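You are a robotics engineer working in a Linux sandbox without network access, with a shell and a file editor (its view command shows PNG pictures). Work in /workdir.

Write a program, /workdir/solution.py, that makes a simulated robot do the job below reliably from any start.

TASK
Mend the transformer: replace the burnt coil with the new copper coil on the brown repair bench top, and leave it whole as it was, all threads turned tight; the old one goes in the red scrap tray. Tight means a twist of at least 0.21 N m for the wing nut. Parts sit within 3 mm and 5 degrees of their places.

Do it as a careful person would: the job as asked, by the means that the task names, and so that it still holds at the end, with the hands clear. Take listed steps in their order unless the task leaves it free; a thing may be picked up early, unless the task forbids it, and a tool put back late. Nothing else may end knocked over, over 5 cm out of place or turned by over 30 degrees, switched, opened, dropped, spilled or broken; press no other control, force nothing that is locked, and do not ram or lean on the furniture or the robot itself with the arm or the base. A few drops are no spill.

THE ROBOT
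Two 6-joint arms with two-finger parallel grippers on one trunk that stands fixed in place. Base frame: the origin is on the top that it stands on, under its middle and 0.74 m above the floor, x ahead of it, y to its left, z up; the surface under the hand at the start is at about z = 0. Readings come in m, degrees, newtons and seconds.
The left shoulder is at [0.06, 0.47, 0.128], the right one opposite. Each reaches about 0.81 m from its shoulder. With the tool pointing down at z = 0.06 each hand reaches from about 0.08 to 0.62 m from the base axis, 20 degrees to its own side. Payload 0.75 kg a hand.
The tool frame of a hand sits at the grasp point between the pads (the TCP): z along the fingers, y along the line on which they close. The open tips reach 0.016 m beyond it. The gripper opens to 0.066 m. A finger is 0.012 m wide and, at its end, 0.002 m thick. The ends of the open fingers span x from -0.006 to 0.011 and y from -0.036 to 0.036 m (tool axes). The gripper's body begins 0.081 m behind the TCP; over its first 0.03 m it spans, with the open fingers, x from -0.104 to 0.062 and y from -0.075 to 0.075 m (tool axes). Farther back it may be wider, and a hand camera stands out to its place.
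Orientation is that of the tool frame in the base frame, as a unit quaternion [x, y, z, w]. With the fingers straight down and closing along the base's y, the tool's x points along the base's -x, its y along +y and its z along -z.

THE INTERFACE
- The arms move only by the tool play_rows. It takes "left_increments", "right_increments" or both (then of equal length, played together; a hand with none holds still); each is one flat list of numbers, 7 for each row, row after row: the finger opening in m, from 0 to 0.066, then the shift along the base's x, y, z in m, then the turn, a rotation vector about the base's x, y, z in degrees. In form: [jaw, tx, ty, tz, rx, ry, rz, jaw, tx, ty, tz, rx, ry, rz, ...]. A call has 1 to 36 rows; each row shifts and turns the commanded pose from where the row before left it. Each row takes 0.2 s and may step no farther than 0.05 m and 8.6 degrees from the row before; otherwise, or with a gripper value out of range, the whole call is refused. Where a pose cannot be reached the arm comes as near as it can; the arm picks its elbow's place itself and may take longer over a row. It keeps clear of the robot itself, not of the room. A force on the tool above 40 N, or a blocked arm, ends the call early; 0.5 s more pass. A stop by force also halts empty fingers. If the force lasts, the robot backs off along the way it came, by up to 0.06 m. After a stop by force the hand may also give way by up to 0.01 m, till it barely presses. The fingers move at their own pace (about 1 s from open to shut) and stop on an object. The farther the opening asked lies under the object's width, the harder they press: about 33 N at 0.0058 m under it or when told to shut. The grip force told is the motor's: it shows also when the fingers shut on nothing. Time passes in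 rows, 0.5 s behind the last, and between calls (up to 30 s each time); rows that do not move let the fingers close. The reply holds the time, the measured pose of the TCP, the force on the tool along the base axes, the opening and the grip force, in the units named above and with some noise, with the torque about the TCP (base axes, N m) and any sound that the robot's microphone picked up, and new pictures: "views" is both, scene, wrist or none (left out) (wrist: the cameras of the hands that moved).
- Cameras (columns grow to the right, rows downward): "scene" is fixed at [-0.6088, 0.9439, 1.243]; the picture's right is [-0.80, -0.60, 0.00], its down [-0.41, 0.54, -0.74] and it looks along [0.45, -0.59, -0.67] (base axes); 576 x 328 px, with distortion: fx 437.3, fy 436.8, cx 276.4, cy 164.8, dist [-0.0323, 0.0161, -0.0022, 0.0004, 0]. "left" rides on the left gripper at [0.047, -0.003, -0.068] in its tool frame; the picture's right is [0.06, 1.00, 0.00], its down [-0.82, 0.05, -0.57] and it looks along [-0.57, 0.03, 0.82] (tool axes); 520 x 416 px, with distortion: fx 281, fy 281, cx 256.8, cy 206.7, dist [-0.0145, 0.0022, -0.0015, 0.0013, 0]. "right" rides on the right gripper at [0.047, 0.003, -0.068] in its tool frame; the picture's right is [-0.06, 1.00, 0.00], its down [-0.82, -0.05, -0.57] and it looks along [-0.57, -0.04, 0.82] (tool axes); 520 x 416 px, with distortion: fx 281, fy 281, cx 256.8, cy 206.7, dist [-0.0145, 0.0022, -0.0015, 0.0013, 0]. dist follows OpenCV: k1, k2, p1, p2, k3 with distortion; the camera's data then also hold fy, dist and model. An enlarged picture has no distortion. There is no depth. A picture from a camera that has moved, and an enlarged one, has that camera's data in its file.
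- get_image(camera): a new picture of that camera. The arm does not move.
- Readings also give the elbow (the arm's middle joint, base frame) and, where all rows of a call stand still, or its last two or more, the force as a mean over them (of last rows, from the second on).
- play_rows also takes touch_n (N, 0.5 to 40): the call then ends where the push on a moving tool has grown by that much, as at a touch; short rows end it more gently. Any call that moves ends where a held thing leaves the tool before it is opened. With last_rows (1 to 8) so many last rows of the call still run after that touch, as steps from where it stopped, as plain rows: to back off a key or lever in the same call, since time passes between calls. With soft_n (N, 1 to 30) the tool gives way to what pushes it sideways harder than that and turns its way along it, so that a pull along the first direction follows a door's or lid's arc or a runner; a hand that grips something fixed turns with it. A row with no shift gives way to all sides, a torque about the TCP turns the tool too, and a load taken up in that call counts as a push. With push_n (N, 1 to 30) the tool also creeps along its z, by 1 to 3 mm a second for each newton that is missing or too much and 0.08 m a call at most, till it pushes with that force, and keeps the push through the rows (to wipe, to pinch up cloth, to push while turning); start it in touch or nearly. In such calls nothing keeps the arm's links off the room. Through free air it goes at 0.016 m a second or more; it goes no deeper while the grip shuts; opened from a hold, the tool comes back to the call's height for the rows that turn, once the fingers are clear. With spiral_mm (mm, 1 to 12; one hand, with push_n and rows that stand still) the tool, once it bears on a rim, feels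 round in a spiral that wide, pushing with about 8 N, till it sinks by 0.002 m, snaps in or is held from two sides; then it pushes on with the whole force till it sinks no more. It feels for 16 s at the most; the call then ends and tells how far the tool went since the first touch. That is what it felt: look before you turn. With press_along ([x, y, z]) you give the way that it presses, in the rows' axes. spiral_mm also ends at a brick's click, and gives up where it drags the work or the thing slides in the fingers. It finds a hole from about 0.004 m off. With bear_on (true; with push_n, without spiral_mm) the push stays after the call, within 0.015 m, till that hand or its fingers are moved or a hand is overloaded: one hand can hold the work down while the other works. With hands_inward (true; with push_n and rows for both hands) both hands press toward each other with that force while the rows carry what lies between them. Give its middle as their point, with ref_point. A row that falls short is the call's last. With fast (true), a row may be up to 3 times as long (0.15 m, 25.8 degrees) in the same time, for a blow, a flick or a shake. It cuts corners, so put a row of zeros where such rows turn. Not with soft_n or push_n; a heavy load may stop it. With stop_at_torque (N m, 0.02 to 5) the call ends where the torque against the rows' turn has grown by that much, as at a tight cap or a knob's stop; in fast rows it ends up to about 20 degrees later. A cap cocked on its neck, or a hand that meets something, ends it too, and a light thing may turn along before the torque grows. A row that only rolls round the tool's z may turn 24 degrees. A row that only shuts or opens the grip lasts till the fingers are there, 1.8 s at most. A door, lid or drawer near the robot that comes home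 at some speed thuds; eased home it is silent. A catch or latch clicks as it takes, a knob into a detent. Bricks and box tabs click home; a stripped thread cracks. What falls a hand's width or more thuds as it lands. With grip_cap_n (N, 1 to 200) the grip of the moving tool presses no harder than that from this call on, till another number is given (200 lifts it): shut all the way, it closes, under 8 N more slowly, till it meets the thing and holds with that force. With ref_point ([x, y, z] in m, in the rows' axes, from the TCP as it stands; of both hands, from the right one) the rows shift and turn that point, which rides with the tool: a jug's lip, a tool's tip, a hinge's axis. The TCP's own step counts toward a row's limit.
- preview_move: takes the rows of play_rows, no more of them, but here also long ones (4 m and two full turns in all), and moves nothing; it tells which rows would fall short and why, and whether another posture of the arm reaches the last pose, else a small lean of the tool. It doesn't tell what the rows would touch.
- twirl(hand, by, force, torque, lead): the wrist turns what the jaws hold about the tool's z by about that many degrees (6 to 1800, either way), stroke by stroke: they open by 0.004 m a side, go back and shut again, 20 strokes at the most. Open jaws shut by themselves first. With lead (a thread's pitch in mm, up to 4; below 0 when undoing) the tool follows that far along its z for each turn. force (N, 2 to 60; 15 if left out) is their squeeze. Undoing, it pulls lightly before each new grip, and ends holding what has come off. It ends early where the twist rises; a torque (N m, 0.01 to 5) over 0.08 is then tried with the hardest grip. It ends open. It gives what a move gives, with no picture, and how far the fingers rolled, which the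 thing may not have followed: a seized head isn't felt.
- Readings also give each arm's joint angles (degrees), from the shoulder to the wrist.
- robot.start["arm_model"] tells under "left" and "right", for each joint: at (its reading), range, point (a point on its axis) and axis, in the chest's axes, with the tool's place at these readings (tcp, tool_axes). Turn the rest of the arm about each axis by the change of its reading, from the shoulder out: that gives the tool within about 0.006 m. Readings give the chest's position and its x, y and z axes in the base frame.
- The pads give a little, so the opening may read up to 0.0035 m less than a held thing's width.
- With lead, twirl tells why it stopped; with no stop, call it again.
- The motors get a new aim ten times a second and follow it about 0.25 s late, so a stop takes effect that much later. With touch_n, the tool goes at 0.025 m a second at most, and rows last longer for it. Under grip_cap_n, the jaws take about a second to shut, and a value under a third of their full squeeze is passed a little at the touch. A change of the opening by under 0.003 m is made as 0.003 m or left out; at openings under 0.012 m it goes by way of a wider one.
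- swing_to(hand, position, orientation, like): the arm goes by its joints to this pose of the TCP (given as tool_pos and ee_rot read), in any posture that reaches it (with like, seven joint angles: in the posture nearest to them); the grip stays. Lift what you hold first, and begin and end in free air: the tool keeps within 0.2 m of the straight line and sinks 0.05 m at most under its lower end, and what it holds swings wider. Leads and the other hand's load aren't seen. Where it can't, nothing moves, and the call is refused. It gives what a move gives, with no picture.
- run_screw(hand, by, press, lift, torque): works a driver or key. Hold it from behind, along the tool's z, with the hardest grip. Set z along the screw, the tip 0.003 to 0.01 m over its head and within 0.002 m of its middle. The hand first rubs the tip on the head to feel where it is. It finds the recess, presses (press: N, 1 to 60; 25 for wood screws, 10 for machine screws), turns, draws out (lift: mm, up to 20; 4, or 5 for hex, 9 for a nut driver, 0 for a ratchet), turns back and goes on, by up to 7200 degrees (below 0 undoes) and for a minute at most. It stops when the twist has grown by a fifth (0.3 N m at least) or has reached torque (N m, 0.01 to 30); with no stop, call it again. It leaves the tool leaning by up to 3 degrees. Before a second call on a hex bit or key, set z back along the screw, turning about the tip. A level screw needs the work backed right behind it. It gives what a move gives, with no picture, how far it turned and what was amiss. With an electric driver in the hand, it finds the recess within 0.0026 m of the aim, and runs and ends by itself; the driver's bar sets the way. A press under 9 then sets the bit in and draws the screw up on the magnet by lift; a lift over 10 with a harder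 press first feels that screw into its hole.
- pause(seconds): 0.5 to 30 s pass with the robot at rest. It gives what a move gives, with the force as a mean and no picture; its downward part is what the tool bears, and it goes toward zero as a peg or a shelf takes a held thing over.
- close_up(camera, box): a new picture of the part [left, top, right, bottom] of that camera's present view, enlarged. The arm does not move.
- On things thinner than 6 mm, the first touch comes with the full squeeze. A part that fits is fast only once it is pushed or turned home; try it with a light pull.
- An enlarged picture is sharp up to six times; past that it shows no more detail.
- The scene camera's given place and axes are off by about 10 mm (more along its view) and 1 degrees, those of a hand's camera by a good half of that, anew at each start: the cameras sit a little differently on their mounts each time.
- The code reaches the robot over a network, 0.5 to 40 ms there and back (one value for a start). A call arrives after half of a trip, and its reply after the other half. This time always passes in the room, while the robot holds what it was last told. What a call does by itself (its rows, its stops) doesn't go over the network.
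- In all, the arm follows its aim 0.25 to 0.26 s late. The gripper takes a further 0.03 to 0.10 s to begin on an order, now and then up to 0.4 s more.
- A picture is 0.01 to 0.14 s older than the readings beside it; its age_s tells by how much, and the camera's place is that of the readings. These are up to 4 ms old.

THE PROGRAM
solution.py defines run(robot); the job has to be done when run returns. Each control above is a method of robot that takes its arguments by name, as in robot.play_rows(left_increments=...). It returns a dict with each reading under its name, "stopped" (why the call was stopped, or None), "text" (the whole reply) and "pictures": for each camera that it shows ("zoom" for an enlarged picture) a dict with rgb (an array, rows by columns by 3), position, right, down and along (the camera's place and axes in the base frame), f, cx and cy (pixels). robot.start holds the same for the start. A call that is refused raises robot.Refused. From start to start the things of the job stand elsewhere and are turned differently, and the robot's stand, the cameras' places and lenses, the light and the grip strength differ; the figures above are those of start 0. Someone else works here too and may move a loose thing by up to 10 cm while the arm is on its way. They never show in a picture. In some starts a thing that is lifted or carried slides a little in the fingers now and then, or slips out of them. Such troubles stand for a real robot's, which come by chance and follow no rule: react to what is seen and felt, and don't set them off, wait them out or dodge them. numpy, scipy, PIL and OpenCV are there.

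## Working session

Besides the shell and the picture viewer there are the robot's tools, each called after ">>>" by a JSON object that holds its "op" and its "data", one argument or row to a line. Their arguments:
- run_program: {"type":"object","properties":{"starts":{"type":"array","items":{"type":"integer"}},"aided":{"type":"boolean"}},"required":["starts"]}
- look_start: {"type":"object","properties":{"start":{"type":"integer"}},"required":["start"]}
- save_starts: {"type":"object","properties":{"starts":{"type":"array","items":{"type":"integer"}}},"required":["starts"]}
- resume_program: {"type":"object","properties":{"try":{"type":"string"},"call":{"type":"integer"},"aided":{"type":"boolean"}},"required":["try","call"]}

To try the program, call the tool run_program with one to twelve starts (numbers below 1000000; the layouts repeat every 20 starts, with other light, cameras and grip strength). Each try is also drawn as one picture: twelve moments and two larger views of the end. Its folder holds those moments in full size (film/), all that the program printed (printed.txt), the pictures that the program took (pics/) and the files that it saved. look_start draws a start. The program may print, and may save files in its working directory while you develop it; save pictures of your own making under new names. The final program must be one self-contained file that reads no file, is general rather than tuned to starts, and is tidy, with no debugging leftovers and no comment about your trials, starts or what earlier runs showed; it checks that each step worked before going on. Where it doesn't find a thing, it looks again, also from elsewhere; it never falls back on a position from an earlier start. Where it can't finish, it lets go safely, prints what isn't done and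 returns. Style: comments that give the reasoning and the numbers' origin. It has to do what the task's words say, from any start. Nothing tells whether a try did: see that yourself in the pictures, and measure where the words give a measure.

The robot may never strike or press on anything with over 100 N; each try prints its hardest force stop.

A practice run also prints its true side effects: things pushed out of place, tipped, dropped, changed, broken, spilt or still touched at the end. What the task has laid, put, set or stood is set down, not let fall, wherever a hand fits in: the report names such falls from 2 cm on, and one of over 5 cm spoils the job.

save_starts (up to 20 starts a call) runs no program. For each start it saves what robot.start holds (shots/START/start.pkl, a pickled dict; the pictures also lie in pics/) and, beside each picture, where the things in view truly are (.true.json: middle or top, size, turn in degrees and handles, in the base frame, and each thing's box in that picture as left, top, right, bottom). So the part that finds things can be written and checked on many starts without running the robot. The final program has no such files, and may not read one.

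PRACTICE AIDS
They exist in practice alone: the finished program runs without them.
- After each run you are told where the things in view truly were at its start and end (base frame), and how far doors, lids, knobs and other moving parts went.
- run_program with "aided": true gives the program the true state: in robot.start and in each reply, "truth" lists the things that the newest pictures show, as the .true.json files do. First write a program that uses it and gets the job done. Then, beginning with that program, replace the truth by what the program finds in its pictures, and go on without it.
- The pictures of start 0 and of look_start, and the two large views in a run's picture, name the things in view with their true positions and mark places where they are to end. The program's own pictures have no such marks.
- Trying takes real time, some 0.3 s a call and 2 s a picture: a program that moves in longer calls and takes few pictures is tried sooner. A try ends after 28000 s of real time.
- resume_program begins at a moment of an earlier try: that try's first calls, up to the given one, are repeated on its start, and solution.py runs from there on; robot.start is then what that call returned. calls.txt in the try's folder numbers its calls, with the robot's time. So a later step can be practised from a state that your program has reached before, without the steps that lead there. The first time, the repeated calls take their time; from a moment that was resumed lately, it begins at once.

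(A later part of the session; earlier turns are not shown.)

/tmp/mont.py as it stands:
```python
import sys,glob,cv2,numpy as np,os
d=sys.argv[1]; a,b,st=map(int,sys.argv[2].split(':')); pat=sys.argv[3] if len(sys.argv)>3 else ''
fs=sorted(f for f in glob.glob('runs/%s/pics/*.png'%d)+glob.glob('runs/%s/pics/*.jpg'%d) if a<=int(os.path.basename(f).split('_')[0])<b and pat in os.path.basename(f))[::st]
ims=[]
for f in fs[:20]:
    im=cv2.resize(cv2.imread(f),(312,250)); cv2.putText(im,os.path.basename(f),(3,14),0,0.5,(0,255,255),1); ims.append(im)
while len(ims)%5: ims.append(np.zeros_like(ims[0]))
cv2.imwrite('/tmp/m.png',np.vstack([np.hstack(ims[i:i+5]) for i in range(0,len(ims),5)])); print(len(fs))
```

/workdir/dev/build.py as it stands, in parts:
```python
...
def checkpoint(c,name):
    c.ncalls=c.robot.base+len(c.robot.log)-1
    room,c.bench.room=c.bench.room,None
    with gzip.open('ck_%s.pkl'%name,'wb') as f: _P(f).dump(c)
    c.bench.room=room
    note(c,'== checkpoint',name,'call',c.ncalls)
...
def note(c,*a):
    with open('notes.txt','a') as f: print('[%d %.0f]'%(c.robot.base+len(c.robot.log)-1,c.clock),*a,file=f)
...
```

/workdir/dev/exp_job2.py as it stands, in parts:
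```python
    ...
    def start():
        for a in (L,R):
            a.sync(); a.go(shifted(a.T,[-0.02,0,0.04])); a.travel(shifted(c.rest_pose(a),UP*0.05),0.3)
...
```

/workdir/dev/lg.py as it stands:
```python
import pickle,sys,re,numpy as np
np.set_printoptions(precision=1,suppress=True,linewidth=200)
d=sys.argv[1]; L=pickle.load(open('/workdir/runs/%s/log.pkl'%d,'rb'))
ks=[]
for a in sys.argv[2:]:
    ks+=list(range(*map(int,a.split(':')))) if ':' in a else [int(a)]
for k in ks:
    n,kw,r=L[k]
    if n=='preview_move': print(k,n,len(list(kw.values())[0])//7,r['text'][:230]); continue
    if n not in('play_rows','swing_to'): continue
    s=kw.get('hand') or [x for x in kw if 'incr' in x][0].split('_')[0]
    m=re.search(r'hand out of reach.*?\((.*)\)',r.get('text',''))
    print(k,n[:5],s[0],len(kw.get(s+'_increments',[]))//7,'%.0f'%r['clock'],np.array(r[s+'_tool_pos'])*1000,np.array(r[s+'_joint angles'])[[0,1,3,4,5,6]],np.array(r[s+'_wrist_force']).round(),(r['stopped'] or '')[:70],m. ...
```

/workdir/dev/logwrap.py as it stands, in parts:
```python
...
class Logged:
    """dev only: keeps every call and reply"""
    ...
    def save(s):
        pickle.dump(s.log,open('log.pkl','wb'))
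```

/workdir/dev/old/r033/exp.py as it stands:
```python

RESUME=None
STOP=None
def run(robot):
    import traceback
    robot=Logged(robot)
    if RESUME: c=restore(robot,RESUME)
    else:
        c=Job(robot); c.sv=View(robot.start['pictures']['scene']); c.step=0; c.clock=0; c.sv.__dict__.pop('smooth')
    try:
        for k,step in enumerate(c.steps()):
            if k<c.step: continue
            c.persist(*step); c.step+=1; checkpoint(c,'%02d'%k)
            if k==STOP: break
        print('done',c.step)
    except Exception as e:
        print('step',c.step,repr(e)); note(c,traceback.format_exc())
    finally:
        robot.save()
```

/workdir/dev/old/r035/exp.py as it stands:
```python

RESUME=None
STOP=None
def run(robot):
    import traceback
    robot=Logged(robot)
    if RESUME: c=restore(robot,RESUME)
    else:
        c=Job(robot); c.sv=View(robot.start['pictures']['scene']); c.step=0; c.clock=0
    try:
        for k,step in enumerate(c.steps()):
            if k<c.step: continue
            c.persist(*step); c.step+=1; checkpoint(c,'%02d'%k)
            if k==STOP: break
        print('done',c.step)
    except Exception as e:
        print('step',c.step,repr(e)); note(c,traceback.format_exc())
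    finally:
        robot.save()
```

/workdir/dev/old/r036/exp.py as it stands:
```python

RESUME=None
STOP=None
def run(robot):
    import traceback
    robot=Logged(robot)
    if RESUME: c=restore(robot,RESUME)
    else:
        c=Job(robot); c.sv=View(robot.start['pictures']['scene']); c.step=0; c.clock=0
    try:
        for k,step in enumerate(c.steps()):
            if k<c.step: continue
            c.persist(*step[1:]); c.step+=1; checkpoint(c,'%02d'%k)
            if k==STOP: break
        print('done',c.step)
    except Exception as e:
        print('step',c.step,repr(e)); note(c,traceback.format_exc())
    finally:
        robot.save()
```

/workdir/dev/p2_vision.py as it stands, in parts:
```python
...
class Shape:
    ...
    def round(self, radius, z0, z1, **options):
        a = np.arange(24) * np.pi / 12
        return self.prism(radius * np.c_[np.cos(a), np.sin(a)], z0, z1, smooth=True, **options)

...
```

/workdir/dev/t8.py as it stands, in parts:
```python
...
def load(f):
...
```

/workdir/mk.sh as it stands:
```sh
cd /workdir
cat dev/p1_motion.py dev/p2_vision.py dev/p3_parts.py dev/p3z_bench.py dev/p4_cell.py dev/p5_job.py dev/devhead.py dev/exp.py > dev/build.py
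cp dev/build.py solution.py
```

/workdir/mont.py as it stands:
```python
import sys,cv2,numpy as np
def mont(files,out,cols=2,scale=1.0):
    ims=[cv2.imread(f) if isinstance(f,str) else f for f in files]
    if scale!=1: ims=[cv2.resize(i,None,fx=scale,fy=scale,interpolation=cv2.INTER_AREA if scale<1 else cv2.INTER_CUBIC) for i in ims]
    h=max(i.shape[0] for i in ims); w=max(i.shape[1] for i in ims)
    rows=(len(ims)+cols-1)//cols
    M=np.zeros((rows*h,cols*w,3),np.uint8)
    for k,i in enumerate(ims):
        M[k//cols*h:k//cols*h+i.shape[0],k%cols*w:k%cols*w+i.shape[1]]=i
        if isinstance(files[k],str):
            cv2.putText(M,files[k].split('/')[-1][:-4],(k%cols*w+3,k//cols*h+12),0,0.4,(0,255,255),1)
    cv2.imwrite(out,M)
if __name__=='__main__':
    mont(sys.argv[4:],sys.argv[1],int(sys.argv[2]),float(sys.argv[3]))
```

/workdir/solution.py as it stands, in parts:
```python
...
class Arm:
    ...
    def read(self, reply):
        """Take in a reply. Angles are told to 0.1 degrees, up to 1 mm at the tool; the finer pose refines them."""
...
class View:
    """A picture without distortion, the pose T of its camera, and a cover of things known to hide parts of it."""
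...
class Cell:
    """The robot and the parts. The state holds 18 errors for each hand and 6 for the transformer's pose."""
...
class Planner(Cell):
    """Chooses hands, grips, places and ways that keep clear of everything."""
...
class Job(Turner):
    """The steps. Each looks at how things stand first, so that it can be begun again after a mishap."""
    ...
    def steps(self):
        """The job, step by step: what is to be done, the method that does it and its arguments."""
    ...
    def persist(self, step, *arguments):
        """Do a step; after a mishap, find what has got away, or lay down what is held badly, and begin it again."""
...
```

View /workdir/runs/049_start102/film.png

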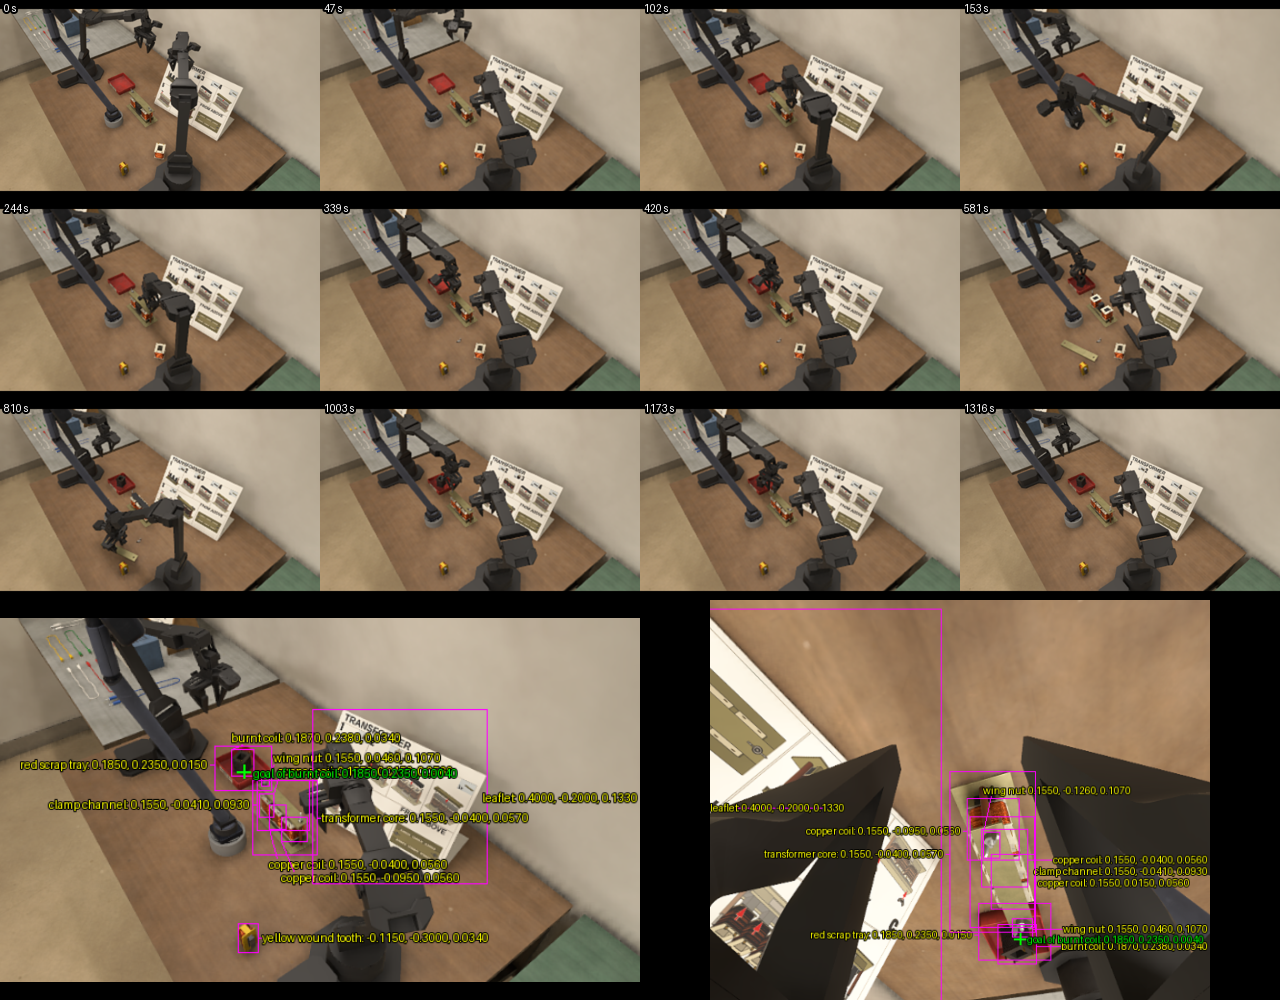

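```bash
cd /workdir; ls runs/049_start102; cat runs/049_start102/printed.txt; tail -25 runs/049_start102/calls.txt | cut -c1-220; df -h /workdir | tail -1
```

```text
calls.txt
film
film.png
pics
printed.txt
solution.py
The transformer is mended and the burnt coil is in the scrap tray.
944 1288.1 s get_image
945 1288.1 s close_up
946 1289.7 s play_rows
947 1291.4 s play_rows
948 1292.8 s play_rows
949 1292.8 s get_image
950 1292.8 s close_up
951 1295.0 s play_rows
952 1296.3 s play_rows
953 1297.6 s play_rows
954 1298.7 s play_rows
955 1299.8 s play_rows
956 1300.9 s play_rows
957 1302.0 s play_rows
958 1303.2 s play_rows
959 1304.2 s play_rows
960 1305.4 s play_rows
961 1306.5 s play_rows
962 1307.6 s play_rows
963 1308.7 s play_rows
964 1309.8 s play_rows
965 1310.5 s play_rows
966 1311.8 s play_rows
967 1311.9 s preview_move
968 1316.5 s play_rows
/dev/vda        252G  9.6G   72G  12% /
```

```bash
cd /workdir; cat > dev/exp_watch.py <<'EOF'

def run(robot):
    import traceback
    robot=Logged(robot)
    c=Job(robot); c.sv=View(robot.start['pictures']['scene']); c.step=0; c.clock=0
    last={}
    def watch(r):
        for t in r.get('truth') or []:
            if t['name'] in ('leaflet','yellow wound tooth','transformer core','red scrap tray') and 'centre' in t:
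                p=np.r_[np.array(t['centre'])*1000,t['yaw']]; k=t['name']
                if k not in last or np.abs(p-last[k]).max()>0.45:
                    note(c,'WATCH',k,p); last[k]=p
    plain=Cell.call
    def call(self,name,**a):
        r=plain(self,name,**a); watch(r); return r
    Cell.call=call
    fly=Planner.fly
    def flown(self,*a):
        fly(self,*a); self.call('get_image',camera='scene')
    Planner.fly=flown
    watch(robot.start)
    try:
        for k,step in enumerate(c.steps()):
            c.persist(*step[1:]); c.step+=1; checkpoint(c,'%02d'%k)
        print('done',c.step)
    except Exception as e:
        print('step',c.step,repr(e)); note(c,traceback.format_exc())
    finally:
        robot.save()
EOF
cp dev/exp_watch.py dev/exp.py; sh mk.sh; python3 -c "
import ast;ast.parse(open('solution.py').read())"; python3 - <<'E'
import json,glob
f=sorted(glob.glob('/workdir/shots/4/pics/*scene*.true.json')+glob.glob('/workdir/shots/4/*scene*.true.json'))
print(f); print(open(f[0]).read()[:900])
E
```

```text
['/workdir/shots/4/pics/000_scene.true.json']
{"time_s": 0.0, "things": [{"name": "copper coil", "centre": [0.105, -0.035, 0.056], "size": [0.046, 0.052, 0.059], "yaw": -90.0, "tilt": 0, "foot_top_z": [0.026, 0.085], "box": [321, 192, 351, 220]}, {"name": "copper coil", "centre": [0.122, -0.266, 0.03], "size": [0.046, 0.052, 0.059], "yaw": 55.0, "tilt": 0, "foot_top_z": [0.0, 0.059], "box": [362, 147, 386, 176]}, {"name": "copper coil", "centre": [0.105, -0.145, 0.056], "size": [0.046, 0.052, 0.059], "yaw": -90.0, "tilt": 0, "foot_top_z": [0.026, 0.085], "box": [358, 169, 372, 195]}, {"name": "clamp channel", "centre": [0.105, -0.09, 0.093], "size": [0.2, 0.035, 0.011], "yaw": -90.0, "tilt": 0, "foot_top_z": [0.088, 0.099], "box": [321, 155,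 374, 205]}, {"name": "wing nut", "centre": [0.105, -0.004, 0.107], "size": [0.033, 0.013, 0.017], "yaw": -90.0, "tilt": 0, "foot_top_z": [0.099, 0.116], "box": [327, 186, 335, 197]}, {"name": "w
```

>>> {"op": "run_program", "data": {
  "starts": [104,103,106,109,110,111,112],
  "aided": true
}}

```text
start 104: the program ran to its end; ended at 1198 s after 931 calls; force stops 0; side effects: none; picture: runs/050_start104/film.png
truly, at the start (base frame, m): copper coil middle [0.105, -0.035, 0.056], turned -90.0 degrees; copper coil middle [0.122, -0.266, 0.03], turned 55.0 degrees; copper coil middle [0.105, -0.145, 0.056], turned -90.0 degrees; clamp channel middle [0.105, -0.09, 0.093], turned -90.0 degrees; burnt coil middle [0.105, -0.09, 0.056], turned -90.0 degrees; red scrap tray top [0.135, 0.185, 0.004], turned -90.0 degrees; leaflet middle [0.305, -0.274, 0.133], turned -100.0 degrees
truly, at the end (base frame, m): copper coil middle [0.105, -0.035, 0.056], turned -90.0 degrees; copper coil middle [0.105, -0.091, 0.056], turned 90.0 degrees; copper coil middle [0.105, -0.145, 0.056], turned -90.0 degrees; laminated bar middle [0.106, -0.089, 0.088], turned -90.0 degrees; clamp channel middle [0.106, -0.089, 0.093], turned -90.0 degrees; wing nut middle [0.105, -0.004, 0.107], turned 33.0 degrees; wing nut middle [0.105, -0.176, 0.107], turned 53.0 degrees; burnt coil middle [0.134, 0.186, 0.034], turned -75.0 degrees; red scrap tray top [0.135, 0.185, 0.004], turned -90.0 degrees; leaflet middle [0.303, -0.274, 0.133], turned -100.0 degrees; red scrap tray middle [0.135, 0.185, 0.015], turned -90.0 degrees; transformer core middle [0.105, -0.09, 0.057], turned -90.0 degrees; yellow wound tooth middle [-0.165, -0.35, 0.034], turned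 -84.0 degrees
done 16

start 103: the program ran to its end; ended at 1166 s after 920 calls; force stops 0; side effects: none; picture: runs/050_start103/film.png
truly, at the start (base frame, m): copper coil middle [0.155, 0.015, 0.056], turned -90.0 degrees; copper coil middle [0.052, -0.159, 0.03], turned -130.0 degrees; copper coil middle [0.155, -0.095, 0.056], turned -90.0 degrees; clamp channel middle [0.155, -0.04, 0.093], turned -90.0 degrees; wing nut middle [0.155, 0.046, 0.107], turned -90.0 degrees; wing nut middle [0.155, -0.126, 0.107], turned -90.0 degrees; burnt coil middle [0.155, -0.04, 0.056], turned -90.0 degrees; red scrap tray top [0.185, 0.235, 0.004], turned -90.0 degrees; leaflet middle [0.406, -0.135, 0.133], turned -106.0 degrees; red scrap tray middle [0.185, 0.235, 0.015], turned -90.0 degrees; transformer core middle [0.155, -0.04, 0.057], turned -90.0 degrees
truly, at the end (base frame, m): copper coil middle [0.155, 0.015, 0.056], turned -90.0 degrees; copper coil middle [0.155, -0.04, 0.056], turned -90.0 degrees; copper coil middle [0.155, -0.095, 0.056], turned -90.0 degrees; clamp channel middle [0.156, -0.041, 0.093], turned -90.0 degrees; wing nut middle [0.155, 0.046, 0.107], turned -160.0 degrees; wing nut middle [0.155, -0.126, 0.107], turned 56.0 degrees; burnt coil middle [0.184, 0.236, 0.034], turned -63.0 degrees; red scrap tray top [0.185, 0.235, 0.004], turned -90.0 degrees; red scrap tray middle [0.185, 0.235, 0.015], turned -90.0 degrees; transformer core middle [0.155, -0.04, 0.057], turned -90.0 degrees; leaflet middle [0.406, -0.135, 0.133], turned -106.0 degrees
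done 16

start 106: the program ran to its end; ended at 1389 s after 1101 calls; force stops 0; side effects: none; picture: runs/050_start106/film.png
truly, at the start (base frame, m): copper coil middle [0.155, 0.065, 0.056], turned -90.0 degrees; copper coil middle [0.107, -0.167, 0.03], turned 116.0 degrees; copper coil middle [0.155, -0.045, 0.056], turned -90.0 degrees; laminated bar middle [0.155, 0.01, 0.088], turned -90.0 degrees; clamp channel middle [0.155, 0.01, 0.093], turned -90.0 degrees; wing nut middle [0.155, 0.096, 0.107], turned -90.0 degrees; wing nut middle [0.155, -0.076, 0.107], turned -90.0 degrees; burnt coil middle [0.155, 0.01, 0.056], turned -90.0 degrees; red scrap tray middle [0.185, 0.285, 0.015], turned -90.0 degrees; leaflet middle [0.366, -0.168, 0.133], turned -102.0 degrees; transformer core middle [0.155, 0.01, 0.057], turned -90.0 degrees
truly, at the end (base frame, m): copper coil middle [0.155, 0.065, 0.056], turned -90.0 degrees; copper coil middle [0.155, 0.01, 0.056], turned 90.0 degrees; copper coil middle [0.155, -0.045, 0.056], turned -90.0 degrees; laminated bar middle [0.156, 0.01, 0.088], turned -90.0 degrees; clamp channel middle [0.155, 0.011, 0.093], turned -90.0 degrees; wing nut middle [0.155, 0.096, 0.107], turned -133.0 degrees; wing nut middle [0.155, -0.076, 0.107], turned 54.0 degrees; burnt coil middle [0.181, 0.289, 0.034], turned -55.0 degrees; red scrap tray middle [0.185, 0.285, 0.015], turned -90.0 degrees; leaflet middle [0.366, -0.168, 0.133], turned -102.0 degrees; yellow wound tooth middle [-0.115, -0.25, 0.034], turned -84.0 degrees; transformer core middle [0.155, 0.01, 0.057], turned -90.0 degrees
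done 16

start 109: the program ran to its end; ended at 1212 s after 947 calls; force stops 0; side effects: none; picture: runs/050_start109/film.png
truly, at the start (base frame, m): copper coil middle [0.105, -0.035, 0.056], turned -90.0 degrees; copper coil middle [-0.174, -0.218, 0.03], turned -142.0 degrees; copper coil middle [0.105, -0.145, 0.056], turned -90.0 degrees; clamp channel middle [0.105, -0.09, 0.093], turned -90.0 degrees; wing nut middle [0.105, -0.176, 0.107], turned -90.0 degrees; burnt coil middle [0.105, -0.09, 0.056], turned -90.0 degrees; red scrap tray top [0.135, 0.185, 0.004], turned -90.0 degrees; leaflet middle [0.383, -0.009, 0.133], turned -79.0 degrees; transformer core middle [0.105, -0.09, 0.057], turned -90.0 degrees
truly, at the end (base frame, m): copper coil middle [0.105, -0.035, 0.056], turned -90.0 degrees; copper coil middle [0.105, -0.09, 0.056], turned 90.0 degrees; copper coil middle [0.105, -0.145, 0.056], turned -90.0 degrees; laminated bar middle [0.105, -0.089, 0.088], turned -90.0 degrees; clamp channel middle [0.105, -0.09, 0.093], turned -90.0 degrees; wing nut middle [0.105, -0.004, 0.107], turned 36.0 degrees; wing nut middle [0.105, -0.176, 0.107], turned -155.0 degrees; burnt coil middle [0.135, 0.183, 0.034], turned -76.0 degrees; red scrap tray top [0.135, 0.185, 0.004], turned -90.0 degrees; red scrap tray middle [0.135, 0.185, 0.015], turned -90.0 degrees; transformer core middle [0.105, -0.09, 0.057], turned -90.0 degrees; yellow wound tooth middle [-0.165, -0.35, 0.034], turned -84.0 degrees; leaflet middle [0.383, -0.009, 0.133], turned -79.0 degrees
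done 16

start 110: the program ran to its end; ended at 1209 s after 935 calls; force stops 0; side effects: none; picture: runs/050_start110/film.png
truly, at the start (base frame, m): copper coil middle [0.155, 0.015, 0.056], turned -90.0 degrees; copper coil middle [0.048, -0.107, 0.03], turned 100.0 degrees; copper coil middle [0.155, -0.095, 0.056], turned -90.0 degrees; clamp channel middle [0.155, -0.04, 0.093], turned -90.0 degrees; wing nut middle [0.155, 0.046, 0.107], turned -90.0 degrees; wing nut middle [0.155, -0.126, 0.107], turned -90.0 degrees; burnt coil middle [0.155, -0.04, 0.056], turned -90.0 degrees; red scrap tray top [0.185, 0.235, 0.004], turned -90.0 degrees; leaflet middle [0.336, -0.143, 0.133], turned -94.0 degrees; transformer core middle [0.155, -0.04, 0.057], turned -90.0 degrees; red scrap tray middle [0.185, 0.235, 0.015], turned -90.0 degrees
truly, at the end (base frame, m): copper coil middle [0.155, 0.015, 0.056], turned -90.0 degrees; copper coil middle [0.155, -0.04, 0.056], turned 90.0 degrees; copper coil middle [0.155, -0.095, 0.056], turned -90.0 degrees; clamp channel middle [0.155, -0.041, 0.093], turned -90.0 degrees; wing nut middle [0.155, 0.046, 0.107], turned -141.0 degrees; wing nut middle [0.155, -0.126, 0.107], turned 57.0 degrees; burnt coil middle [0.183, 0.237, 0.034], turned -60.0 degrees; red scrap tray top [0.185, 0.235, 0.004], turned -90.0 degrees; red scrap tray middle [0.185, 0.235, 0.015], turned -90.0 degrees; leaflet middle [0.336, -0.143, 0.133], turned -94.0 degrees; transformer core middle [0.155, -0.04, 0.057], turned -90.0 degrees; yellow wound tooth middle [-0.115, -0.3, 0.034], turned -84.0 degrees
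done 16

start 111: the program ran to its end; ended at 1160 s after 899 calls; force stops 0; side effects: none; picture: runs/050_start111/film.png
truly, at the start (base frame, m): copper coil middle [0.155, 0.015, 0.056], turned -90.0 degrees; copper coil middle [-0.037, -0.133, 0.03], turned 14.0 degrees; copper coil middle [0.155, -0.095, 0.056], turned -90.0 degrees; laminated bar middle [0.155, -0.04, 0.088], turned -90.0 degrees; clamp channel middle [0.155, -0.04, 0.093], turned -90.0 degrees; wing nut middle [0.155, 0.046, 0.107], turned -90.0 degrees; wing nut middle [0.155, -0.126, 0.107], turned -90.0 degrees; burnt coil middle [0.155, -0.04, 0.056], turned -90.0 degrees; red scrap tray top [0.185, 0.235, 0.004], turned -90.0 degrees; leaflet middle [0.353, -0.126, 0.133], turned -100.0 degrees; transformer core middle [0.155, -0.04, 0.057], turned -90.0 degrees; red scrap tray middle [0.185, 0.235, 0.015], turned -90.0 degrees
truly, at the end (base frame, m): copper coil middle [0.155, 0.015, 0.056], turned -90.0 degrees; copper coil middle [0.155, -0.04, 0.056], turned -90.0 degrees; copper coil middle [0.155, -0.095, 0.056], turned -90.0 degrees; clamp channel middle [0.155, -0.04, 0.093], turned -90.0 degrees; wing nut middle [0.155, 0.046, 0.107], turned -129.0 degrees; wing nut middle [0.155, -0.126, 0.107], turned 40.0 degrees; burnt coil middle [0.183, 0.237, 0.034], turned -60.0 degrees; red scrap tray top [0.185, 0.235, 0.004], turned -90.0 degrees; red scrap tray middle [0.185, 0.235, 0.015], turned -90.0 degrees; leaflet middle [0.353, -0.126, 0.133], turned -100.0 degrees; transformer core middle [0.155, -0.04, 0.057], turned -90.0 degrees
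done 16

start 112: the program ran to its end; ended at 1188 s after 931 calls; force stops 0; side effects: none; picture: runs/050_start112/film.png
truly, at the start (base frame, m): copper coil middle [0.255, 0.115, 0.056], turned -90.0 degrees; copper coil middle [0.018, -0.11, 0.03], turned 168.0 degrees; copper coil middle [0.255, 0.005, 0.056], turned -90.0 degrees; laminated bar middle [0.255, 0.06, 0.088], turned -90.0 degrees; clamp channel middle [0.255, 0.06, 0.093], turned -90.0 degrees; wing nut middle [0.255, 0.146, 0.107], turned -90.0 degrees; wing nut middle [0.255, -0.026, 0.107], turned -90.0 degrees; burnt coil middle [0.255, 0.06, 0.056], turned -90.0 degrees; red scrap tray top [0.285, 0.335, 0.004], turned -90.0 degrees; transformer core middle [0.255, 0.06, 0.057], turned -90.0 degrees; leaflet middle [0.484, 0.09, 0.133], turned -86.0 degrees; red scrap tray middle [0.285, 0.335, 0.015], turned -90.0 degrees; yellow wound tooth middle [-0.015, -0.2, 0.034], turned -84.0 degrees
truly, at the end (base frame, m): copper coil middle [0.255, 0.115, 0.056], turned -90.0 degrees; copper coil middle [0.255, 0.06, 0.056], turned 90.0 degrees; copper coil middle [0.255, 0.005, 0.056], turned -90.0 degrees; clamp channel middle [0.255, 0.061, 0.093], turned -90.0 degrees; wing nut middle [0.255, 0.146, 0.107], turned -133.0 degrees; wing nut middle [0.255, -0.026, 0.107], turned 52.0 degrees; burnt coil middle [0.282, 0.338, 0.034], turned -30.0 degrees; red scrap tray top [0.285, 0.335, 0.004], turned -90.0 degrees; yellow wound tooth middle [-0.015, -0.2, 0.034], turned -84.0 degrees; red scrap tray middle [0.285, 0.335, 0.015], turned -90.0 degrees; transformer core middle [0.255, 0.06, 0.057], turned -90.0 degrees; leaflet middle [0.484, 0.09, 0.133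], turned -86.0 degrees
done 16
```

```bash
cd /workdir; for s in 104 103 106 109 110 111 112; do echo "== $s"; grep -E "WATCH|MISHAP|GRIP|ENDED|STOPPED|ASTRAY" runs/050_start$s/notes.txt | cut -c1-150 | head -16; done; grep -B14 -A3 "WATCH leaflet" runs/050_start104/notes.txt | tail -40 | cut -c1-170
```

```text
== 104
[0 0] WATCH leaflet [ 305. -274.  133. -100.]
[4 4] WATCH leaflet [ 303. -274.  133. -100.]
[6 11] WATCH red scrap tray [135. 185.  15. -90.]
[10 20] WATCH transformer core [105. -90.  57. -90.]
[10 20] WATCH yellow wound tooth [-165. -350.   34.  -84.]
== 103
[0 0] WATCH leaflet [ 406. -135.  133. -106.]
[0 0] WATCH red scrap tray [185. 235.  15. -90.]
[0 0] WATCH transformer core [155. -40.  57. -90.]
[10 17] WATCH yellow wound tooth [-115. -300.   34.  -84.]
== 106
[0 0] WATCH red scrap tray [185. 285.  15. -90.]
[0 0] WATCH leaflet [ 366. -168.  133. -102.]
[0 0] WATCH transformer core [155.  10.  57. -90.]
[10 20] WATCH yellow wound tooth [-115. -250.   34.  -84.]
[648 837] MISHAP Crooked install ['']
== 109
[0 0] WATCH leaflet [383.  -9. 133. -79.]
[0 0] WATCH transformer core [105. -90.  57. -90.]
[6 11] WATCH red scrap tray [135. 185.  15. -90.]
[10 20] WATCH yellow wound tooth [-165. -350.   34.  -84.]
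== 110
[0 0] WATCH leaflet [ 336. -143.  133.  -94.]
[0 0] WATCH transformer core [155. -40.  57. -90.]
[0 0] WATCH red scrap tray [185. 235.  15. -90.]
[10 18] WATCH yellow wound tooth [-115. -300.   34.  -84.]
== 111
[0 0] WATCH leaflet [ 353. -126.  133. -100.]
[0 0] WATCH transformer core [155. -40.  57. -90.]
[0 0] WATCH red scrap tray [185. 235.  15. -90.]
[12 18] WATCH yellow wound tooth [-115. -300.   34.  -84.]
== 112
[0 0] WATCH transformer core [255.  60.  57. -90.]
[0 0] WATCH leaflet [484.  90. 133. -86.]
[0 0] WATCH red scrap tray [285. 335.  15. -90.]
[0 0] WATCH yellow wound tooth [ -15. -200.   34.  -84.]
[0 0] WATCH leaflet [ 305. -274.  133. -100.]
[4 4] WATCH leaflet [ 303. -274.  133. -100.]
[5 4]  fly left #0 top 0.310 cost 0.2
[6 11] WATCH red scrap tray [135. 185.  15. -90.]
[8 11] sighting left [(0.7, [0.098, -0.091]), (0.54, [0.097, -0.133]), (0.39, [0.264, -0.147]), (0.17, [0.376, -0.022])]
```

```bash
cd /workdir; ls runs/050_start104/pics | head -8; ls runs/050_start104/film; python3 dev/lg.py 050_start104 0:8 | cut -c1-220; python3 - <<'E'
import cv2,glob,json,numpy as np
d='/workdir/runs/050_start104/pics/'
a=cv2.imread(d+'000_scene.png'); b=cv2.imread(d+'000_right.png')
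a=cv2.resize(a[0:200,280:520],None,fx=3,fy=3,interpolation=cv2.INTER_CUBIC); b=cv2.resize(b,(750,600))
cv2.imwrite('/tmp/m.png',np.hstack([a,b]))
t=json.load(open('/workdir/shots/4/pics/000_scene.true.json'))
print([x for x in t['things'] if x['name']=='leaflet'])
E
```

```text
000_left.json
000_left.png
000_right.json
000_right.png
000_scene.json
000_scene.png
008_scene.json
008_scene.png
00_0s.png
01_77s.png
02_153s.png
03_302s.png
04_488s.png
05_570s.png
06_638s.png
07_753s.png
08_835s.png
09_937s.png
10_1119s.png
11_1198s.png
1 swing l 0 1 [397.1 469.5 265.9] [ 0.1 -3.6 87.1 -0.1 97.   0. ] [-2. -0. -2.]  
2 play_ l 5 2 [376.6 469.6 304.6] [  0.1  -6.2  82.4  -0.1 104.3   0. ] [-1.  1. -3.]  
3 swing r 0 3 [ 358.6 -413.9  270. ] [10.5 -9.7 92.8  0.1 97.6 10.5] [-0.  0. -2.]  
4 play_ r 5 4 [ 339.4 -413.5  311.2] [ 11.3 -11.8  87.    0.2 105.5  11.3] [-1.  1. -1.]  
5 preview_move 11 every row is in reach
6 play_ l 28 11 [160.1 260.7 310. ] [ 64.4 -21.8  96.2   0.1 105.8 -23.7] [-1.  1. -5.]  
[{'name': 'leaflet', 'centre': [0.305, -0.274, 0.133], 'size': [0.42, 0.193, 0.265], 'yaw': -100.0, 'tilt': 0, 'foot_top_z': [0.0, 0.265], 'box': [246, 39, 386, 191]}]
```

View /tmp/m.png

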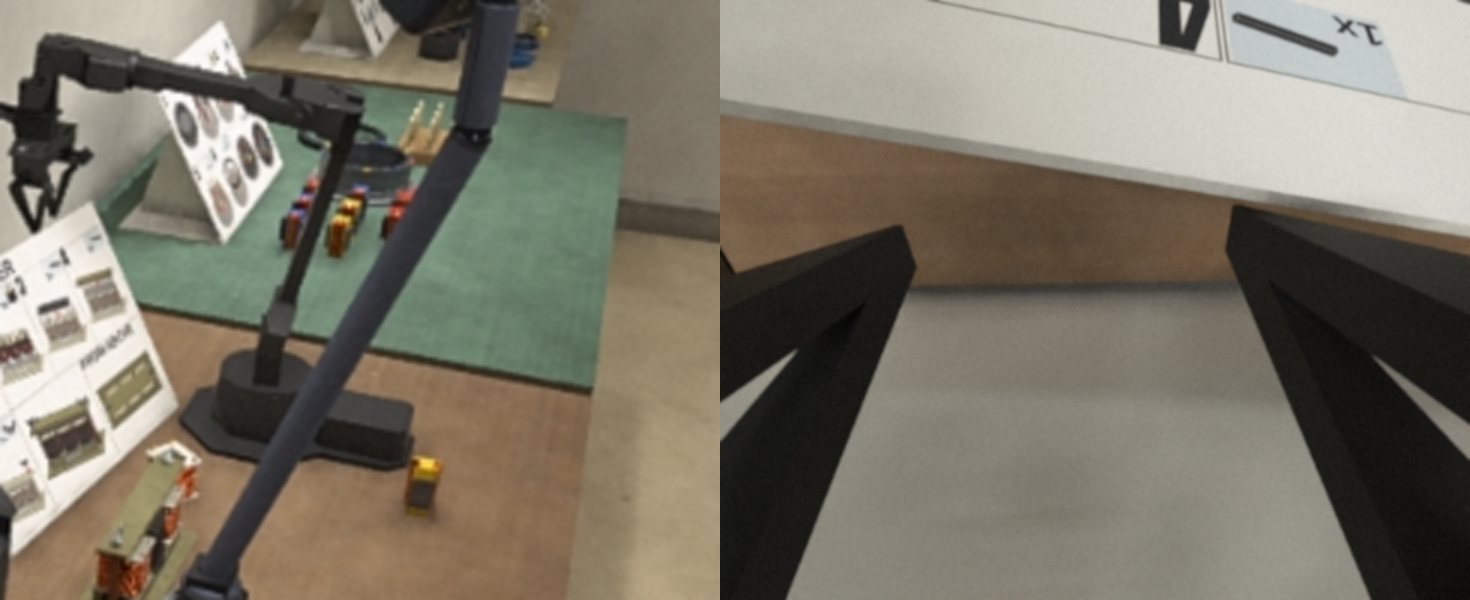

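```bash
cd /workdir; python3 - <<'E'
import pickle,glob,numpy as np
r=[]
for f in glob.glob('shots/*/start.pkl'):
    s=pickle.load(open(f,'rb'))
    for side,y in (('left',.47),('right',-.47)):
        p=np.array(s[side+'_tool_pos']); r.append((round(float(np.hypot(p[0]-.06,p[1]-y)),3),round(float(p[2]),3),round(float(p[0]),3)))
r.sort(); print(len(r),r[:3],r[-4:], max(x[2] for x in r), min(x[1] for x in r), max(x[1] for x in r))
E
grep -n -B42 -A6 "MISHAP" runs/050_start106/notes.txt | grep -v " fly \|  core " | cut -c1-170
```

```text
40 [(0.24, 0.326, 0.3), (0.24, 0.326, 0.3), (0.282, 0.27, 0.324)] [(0.454, 0.268, 0.281), (0.457, 0.268, 0.338), (0.464, 0.269, 0.283), (0.484, 0.268, 0.287)] 0.397 0.266 0.334
323-[543 722]    see clamp channel 0.89 n503 (1) [-0.68 -0.77 -0.28 -0.03  0.07  0.06]
324-[547 726]    see clamp channel 0.88 n521 (1) [-0.24 -0.19 -0.01 -0.02  0.01 -0.03]
325-[550 731] gripped clamp channel None 0.0347 29.3 [ 0.42 -0.17 -0.06 -0.06  0.09 -0.07]
326-[551 733] lifted [-0.16 -1.12 29.95 -0.16  0.01 -0.06] F [-2.6 -7.  -1.9]
327-[553 733]    load 0.76 n548 [-0.27 -0.51 -0.2  -0.18  0.03  0.24] in hand [-0.55  0.06  0.13 -0.04  0.09 -0.24]
329-[558 740]    load 0.84 n546 [-1.81  1.96  0.63 -0.45 -0.4   0.12] in hand [ 2.24 -0.1  -0.5   0.03  0.69 -0.12]
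331-[562 747]    load 0.85 n548 [-2.61 -2.6  -0.88  0.61 -0.6   0.22] in hand [-1.65 -0.03  0.3   0.02 -0.17 -0.22]
333-[571 759]    load 0.71 n547 [0.02 0.28 0.39 0.16 0.   0.33] in hand [-1.39 -0.02 -0.09  0.01 -0.33 -0.33]
334-[571 759] align [ 0.22 -0.49  0.14 -0.52 -0.04 -0.12]
335-[574 761]    load 0.71 n550 [ 0.06  0.08 -0.09 -0.52 -0.01  0.3 ] in hand [-1.2  -0.06 -0.01 -0.01  0.19 -0.3 ]
336-[574 761] entered 0.31430941314911465 0.7410389090537168 [-0.1  0.8 -0.5]
337-[580 767]    load 0.70 n547 [ 0.04 -0.05  0.1   0.07 -0.01  0.32] in hand [-1.27 -0.03 -0.11 -0.01  0.13 -0.32]
338-[580 767] align [ 0.19 -0.12 -0.52  0.08 -0.07 -0.12]
339-[583 770]    load 0.70 n547 [ 0.04  0.04  0.04 -0.07 -0.04  0.32] in hand [-1.21 -0.03 -0.14 -0.04  0.2  -0.32]
340-[583 770] entered 0.9078388510172838 0.13055154319027182 [-1.   7.4 -3.2]
341-[593 781]    load 0.71 n547 [ 0.02 -0.08  0.07  0.13 -0.03  0.33] in hand [-1.32 -0.02 -0.21 -0.03  0.07 -0.33]
342-[593 781] align [-0.08 -0.29 -0.38  0.14 -0.22 -0.05]
343-[596 784]    load 0.71 n544 [ 0.05  0.14 -0.16  0.08 -0.01  0.31] in hand [-1.2  -0.04 -0.05 -0.01 -0.01 -0.31]
344-[596 784] entered 1.134652472466799 0.13493781136925387 [-1.3  5.7 -3.3]
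345-[603 791]    load 0.71 n547 [ 0.03 -0.07  0.12  0.1  -0.01  0.33] in hand [-1.29 -0.03 -0.17 -0.   -0.1  -0.33]
346-[603 791] align [-0.05 -0.11 -0.3  -0.66 -0.25 -0.02]
347-[606 794]    load 0.71 n555 [ 0.07  0.01 -0.04 -0.92  0.    0.29] in hand [-1.08 -0.07 -0.13 -0.    0.82 -0.29]
348-[606 794] entered 0.11738897029299597 0.9472567234076178 [-2.   8.2 -3.8]
349-[612 800]    load 0.71 n547 [ 0.07  0.05 -0.04 -0.06 -0.02  0.29] in hand [-1.01 -0.07 -0.08 -0.02  0.88 -0.29]
350-[612 800] align [ 0.12 -0.32 -0.41  0.12 -0.09 -0.11]
351-[615 803]    load 0.73 n550 [ 0.06  0.05  0.01 -0.23 -0.05  0.3 ] in hand [-0.91 -0.05 -0.09 -0.04  1.11 -0.29]
352-[615 803] entered 0.9771617128067477 0.40246514067210426 [-2.1  6.7 -2.6]
353-[622 810]    load 0.74 n547 [-0.02 -0.09  0.31  0.22 -0.04  0.35] in hand [-1.04  0.03 -0.4  -0.03  0.89 -0.35]
354-[622 810] align [ 0.43 -0.04 -0.43 -0.41 -0.8  -0.09]
355-[625 813]    load 0.75 n553 [-0.1   0.08  0.4  -0.29 -0.08  0.39] in hand [-0.9   0.12 -0.79 -0.07  1.19 -0.39]
356-[625 813] entered 0.04186702897761871 0.5255658568734193 [-1.1  8.4 -3.9]
357-[631 819]    load 0.70 n550 [ 0.03 -0.12 -0.52 -0.28 -0.02  0.31] in hand [-0.95 -0.04 -0.28 -0.02  1.47 -0.3 ]
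358-[631 819] align [-0.03 -0.2  -0.01  0.24 -0.53 -0.08]
359-[634 821]    load 0.72 n545 [ 0.02  2.13  0.07 -0.35  0.05  0.14] in hand [ 1.26 -0.01 -0.35  0.05  1.82 -0.14]
360-[634 821] entered 1.4789199879559713 0.29610051100969126 [ 0.3 -3.6  1.9]
361-[644 833]    load 0.72 n550 [-0.12 -0.26  0.54  0.43  0.    0.23] in hand [ 0.91  0.12 -0.89  0.01  1.4  -0.23]
362-[644 833] align [ 0.37  0.16 -0.31  0.02 -0.69 -0.3 ]
363-[647 835]    load 0.70 n552 [-0.03 -1.78 -0.42 -0.03 -0.03  0.33] in hand [-0.87  0.02 -0.49 -0.02  1.44 -0.33]
364-[647 835] entered 0.8041211273892334 0.0647681107746418 [ 1.2 -5.1  4.7]
365:[648 837] MISHAP Crooked install ['']
366-[649 837] parking clamp channel #0 [ -65.13  175.34    0.     -0.     -0.   -112.67]
368-[655 844]    load 0.74 n550 [ 0.08  0.35 -0.34 -0.35  0.03  0.25] in hand [-0.43  0.08 -0.16 -0.12  1.77 -0.25]
369-[655 844]    free? 0 28 65
371-[660 848]    load 0.74 n549 [ 0.06  0.28 -0.06 -0.13 -0.02  0.22] in hand [-0.13  0.07 -0.11 -0.07  1.88 -0.22]
```

```bash
cd /workdir; cat dev/t8.py; ls runs/050_start106/v05[5-7]*.pkl runs/050_start106/v063*.pkl; sed -n 372,400p runs/050_start106/notes.txt | grep -v " fly \|  core \|dip" | cut -c1-170
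```

```text
import sys,runpy; sys.path.insert(0,"/workdir")
g=runpy.run_path('/workdir/dev/build.py'); globals().update({k:v for k,v in g.items() if not k.startswith('__')})
from mont import mont
def load(f):
    u=g['_U'](open(f,'rb')); vs,items,h=u.load(); out=[]
    for jpg,f_,c,T,sol,brown in vs:
        v=View(dict(rgb=cv2.imdecode(jpg,1),f=f_,cx=c[0],cy=c[1],position=T[:3,3],right=T[:3,0],down=T[:3,1],along=T[:3,2])); v.cover.solids=sol; v.brown=brown; out.append(v)
    its=[]
    for s,T in items:
        if isinstance(s,tuple):
            legs,parts=s; s=Shape().add(CORE)
            for x in (-55,0,55)*legs: s.add(LEG,at(x))
            for sh,F in parts: s.add(sh,F)
        its.append((s,T))
    return out,its,h
if __name__=='__main__':
    ims=[]; k=float(os.environ.get('K',1))
    for f in sys.argv[1:]:
        vs,its,h=load(f)
        for v in vs:
            im=draw(v,[] if os.environ.get('RAW') else its,k*520/v.size[0]); cv2.putText(im,f.split('/')[-1][:-4],(3,12),0,0.4,(0,255,255),1); ims.append(im)
    mont(ims,'/tmp/m.png',int(os.environ.get('C',2)))
runs/050_start106/v0553_load.pkl
runs/050_start106/v0558_load.pkl
runs/050_start106/v0562_load.pkl
runs/050_start106/v0571_load.pkl
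runs/050_start106/v0574_load.pkl
runs/050_start106/v0631_load.pkl
runs/050_start106/v0634_load.pkl
[669 860]    see clamp channel 0.89 n536 (1) [ 0.16  0.3   0.49 -2.29  0.38  0.11]
[670 860] plan clamp channel #0 1.0 left  twist 0 tilt 0 lean 0 across -0 others [1.0, 65.1, 16.6, 31.8]
[675 865]    see clamp channel 0.90 n499 (1) [ 0.18 -0.31  0.08  0.04 -0.1  -0.1 ]
[679 868]    see clamp channel 0.88 n522 (1) [-0.12 -0.04 -0.03 -0.03  0.01 -0.02]
[683 875] gripped clamp channel None 0.0347 29.8 [ 0.14  0.53 -1.13  0.1   0.56 -0.12]
[684 877] lifted [-0.73 -0.71 31.33 -0.17  0.2  -0.04] F [-2.4 -4.5 -1.7]
[686 877]    load 0.75 n549 [-0.25 -0.46 -0.12 -0.25 -0.34  0.16] in hand [-1.03  0.14 -1.02 -0.41 -0.03 -0.16]
[691 884]    load 0.83 n548 [-1.92  2.08  0.56 -0.26 -0.67  0.05] in hand [ 1.93 -0.04 -1.61 -0.29  0.63 -0.04]
[694 889]    load 0.86 n549 [-2.7  -2.7  -0.91  0.38 -0.86  0.14] in hand [-2.09  0.04 -0.78 -0.33 -0.24 -0.15]
[699 896]    load 0.71 n547 [ 0.02  0.25  0.4   0.18 -0.36  0.27] in hand [-1.88  0.06 -1.18 -0.36 -0.43 -0.27]
[699 896] align [-0.32 -0.32 -0.66 -0.22  0.41 -0.2 ]
[702 898]    load 0.70 n552 [ 0.04  0.1  -0.03 -0.58 -0.32  0.25] in hand [-1.66  0.03 -1.15 -0.32  0.15 -0.26]
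[702 898] entered 0.3122902114869551 0.9546628990799351 [-2.4 11.1 -5.9]
[706 902]    load 0.70 n550 [ 0.05 -0.07  0.08  0.06 -0.31  0.25] in hand [-1.75  0.01 -1.23 -0.31  0.09 -0.25]
[706 902] align [-0.18  0.1  -0.72 -0.03  0.32 -0.12]
[709 904]    load 0.72 n552 [ 0.04  0.06 -0.04 -0.43 -0.32  0.26] in hand [-1.6   0.03 -1.19 -0.32  0.51 -0.26]
[709 904] entered 0.6645717741352951 0.7425154533718998 [ 1.7 -7.4  7.4]
[720 917]    load 0.70 n550 [ 0.04 -0.04  0.07  0.07 -0.3   0.27] in hand [-1.66  0.02 -1.25 -0.3   0.44 -0.28]
[720 917] align [ 0.22  0.21 -0.64  0.04  0.26 -0.06]
[723 920]    load 0.71 n550 [ 0.02  0.02  0.08 -0.01 -0.34  0.28] in hand [-1.64  0.05 -1.33 -0.34  0.45 -0.28]
[723 920] entered 0.9481340961465771 0.020912175306992024 [ 0.1 -3.8  1.5]
[729 926]    load 0.71 n550 [ 0.03 -0.01 -0.02 -0.01 -0.32  0.27] in hand [-1.64  0.04 -1.31 -0.31  0.46 -0.27]
```

```bash
cd /workdir; C=4 K=0.9 python3 dev/t8.py runs/050_start106/v0558_load.pkl runs/050_start106/v0562_load.pkl runs/050_start106/v0571_load.pkl runs/050_start106/v0634_load.pkl; sed -n 401,420p runs/050_start106/notes.txt | grep -v " fly \|  core \|dip" | cut -c1-170
```

```text
[729 926] align [-0.15 -0.24 -0.07 -0.09  0.42 -0.23]
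[732 928]    load 0.73 n552 [ 0.04  0.13 -0.13 -0.48 -0.29  0.27] in hand [-1.42  0.02 -1.18 -0.29  0.94 -0.27]
[732 928] entered 0.5792184723781894 0.7707293861779576 [-2.8  8.3 -3.4]
[738 934]    load 0.71 n550 [ 0.05 -0.1   0.06  0.05 -0.26  0.26] in hand [-1.52  0.   -1.24 -0.26  0.89 -0.26]
[738 934] align [0.01 0.47 0.63 0.35 0.38 0.03]
[741 937]    load 0.73 n547 [ 0.06  0.11 -0.1   0.35 -0.27  0.24] in hand [-1.49 -0.01 -1.14 -0.26  0.54 -0.25]
[741 937] entered 0.9040139301560164 0.6079270287231019 [ 1.  -3.4  1.7]
[747 943]    load 0.71 n549 [-0.06 -0.24  0.52  0.38 -0.29  0.33] in hand [-1.8   0.12 -1.66 -0.29  0.16 -0.34]
[747 943] align [ 0.08 -0.02 -0.85 -0.42 -0.12 -0.1 ]
[750 946]    load 0.71 n552 [ 0.04  0.18 -0.37 -0.69 -0.24  0.27] in hand [-1.48  0.01 -1.28 -0.24  0.85 -0.27]
[750 946] entered 0.3773959287572462 0.8514330220292184 [-1.9  6.7 -2.8]
[758 954]    load 0.70 n549 [ 0.03 -0.09  0.09  0.07 -0.25  0.27] in hand [-1.59  0.02 -1.38 -0.24  0.78 -0.28]
[758 954] align [ 0.2  -0.22 -0.44  0.04 -0.2  -0.14]
[761 957]    load 0.71 n549 [ 0.05  0.13 -0.15 -0.03 -0.24  0.25] in hand [-1.45 -0.01 -1.23 -0.23  0.81 -0.26]
[761 957] entered 3.8740210998341764 0.047609751165631105 [-1.9  4.2 -4.4]
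[762 959] down [ 0.07 -2.86  5.05 -0.96  0.01 -0.01] [ 0.6 -7.6 -2.9]
[764 963] rests [ 0.21 -2.76 -1.25 -0.2   0.2  -0.01]
```

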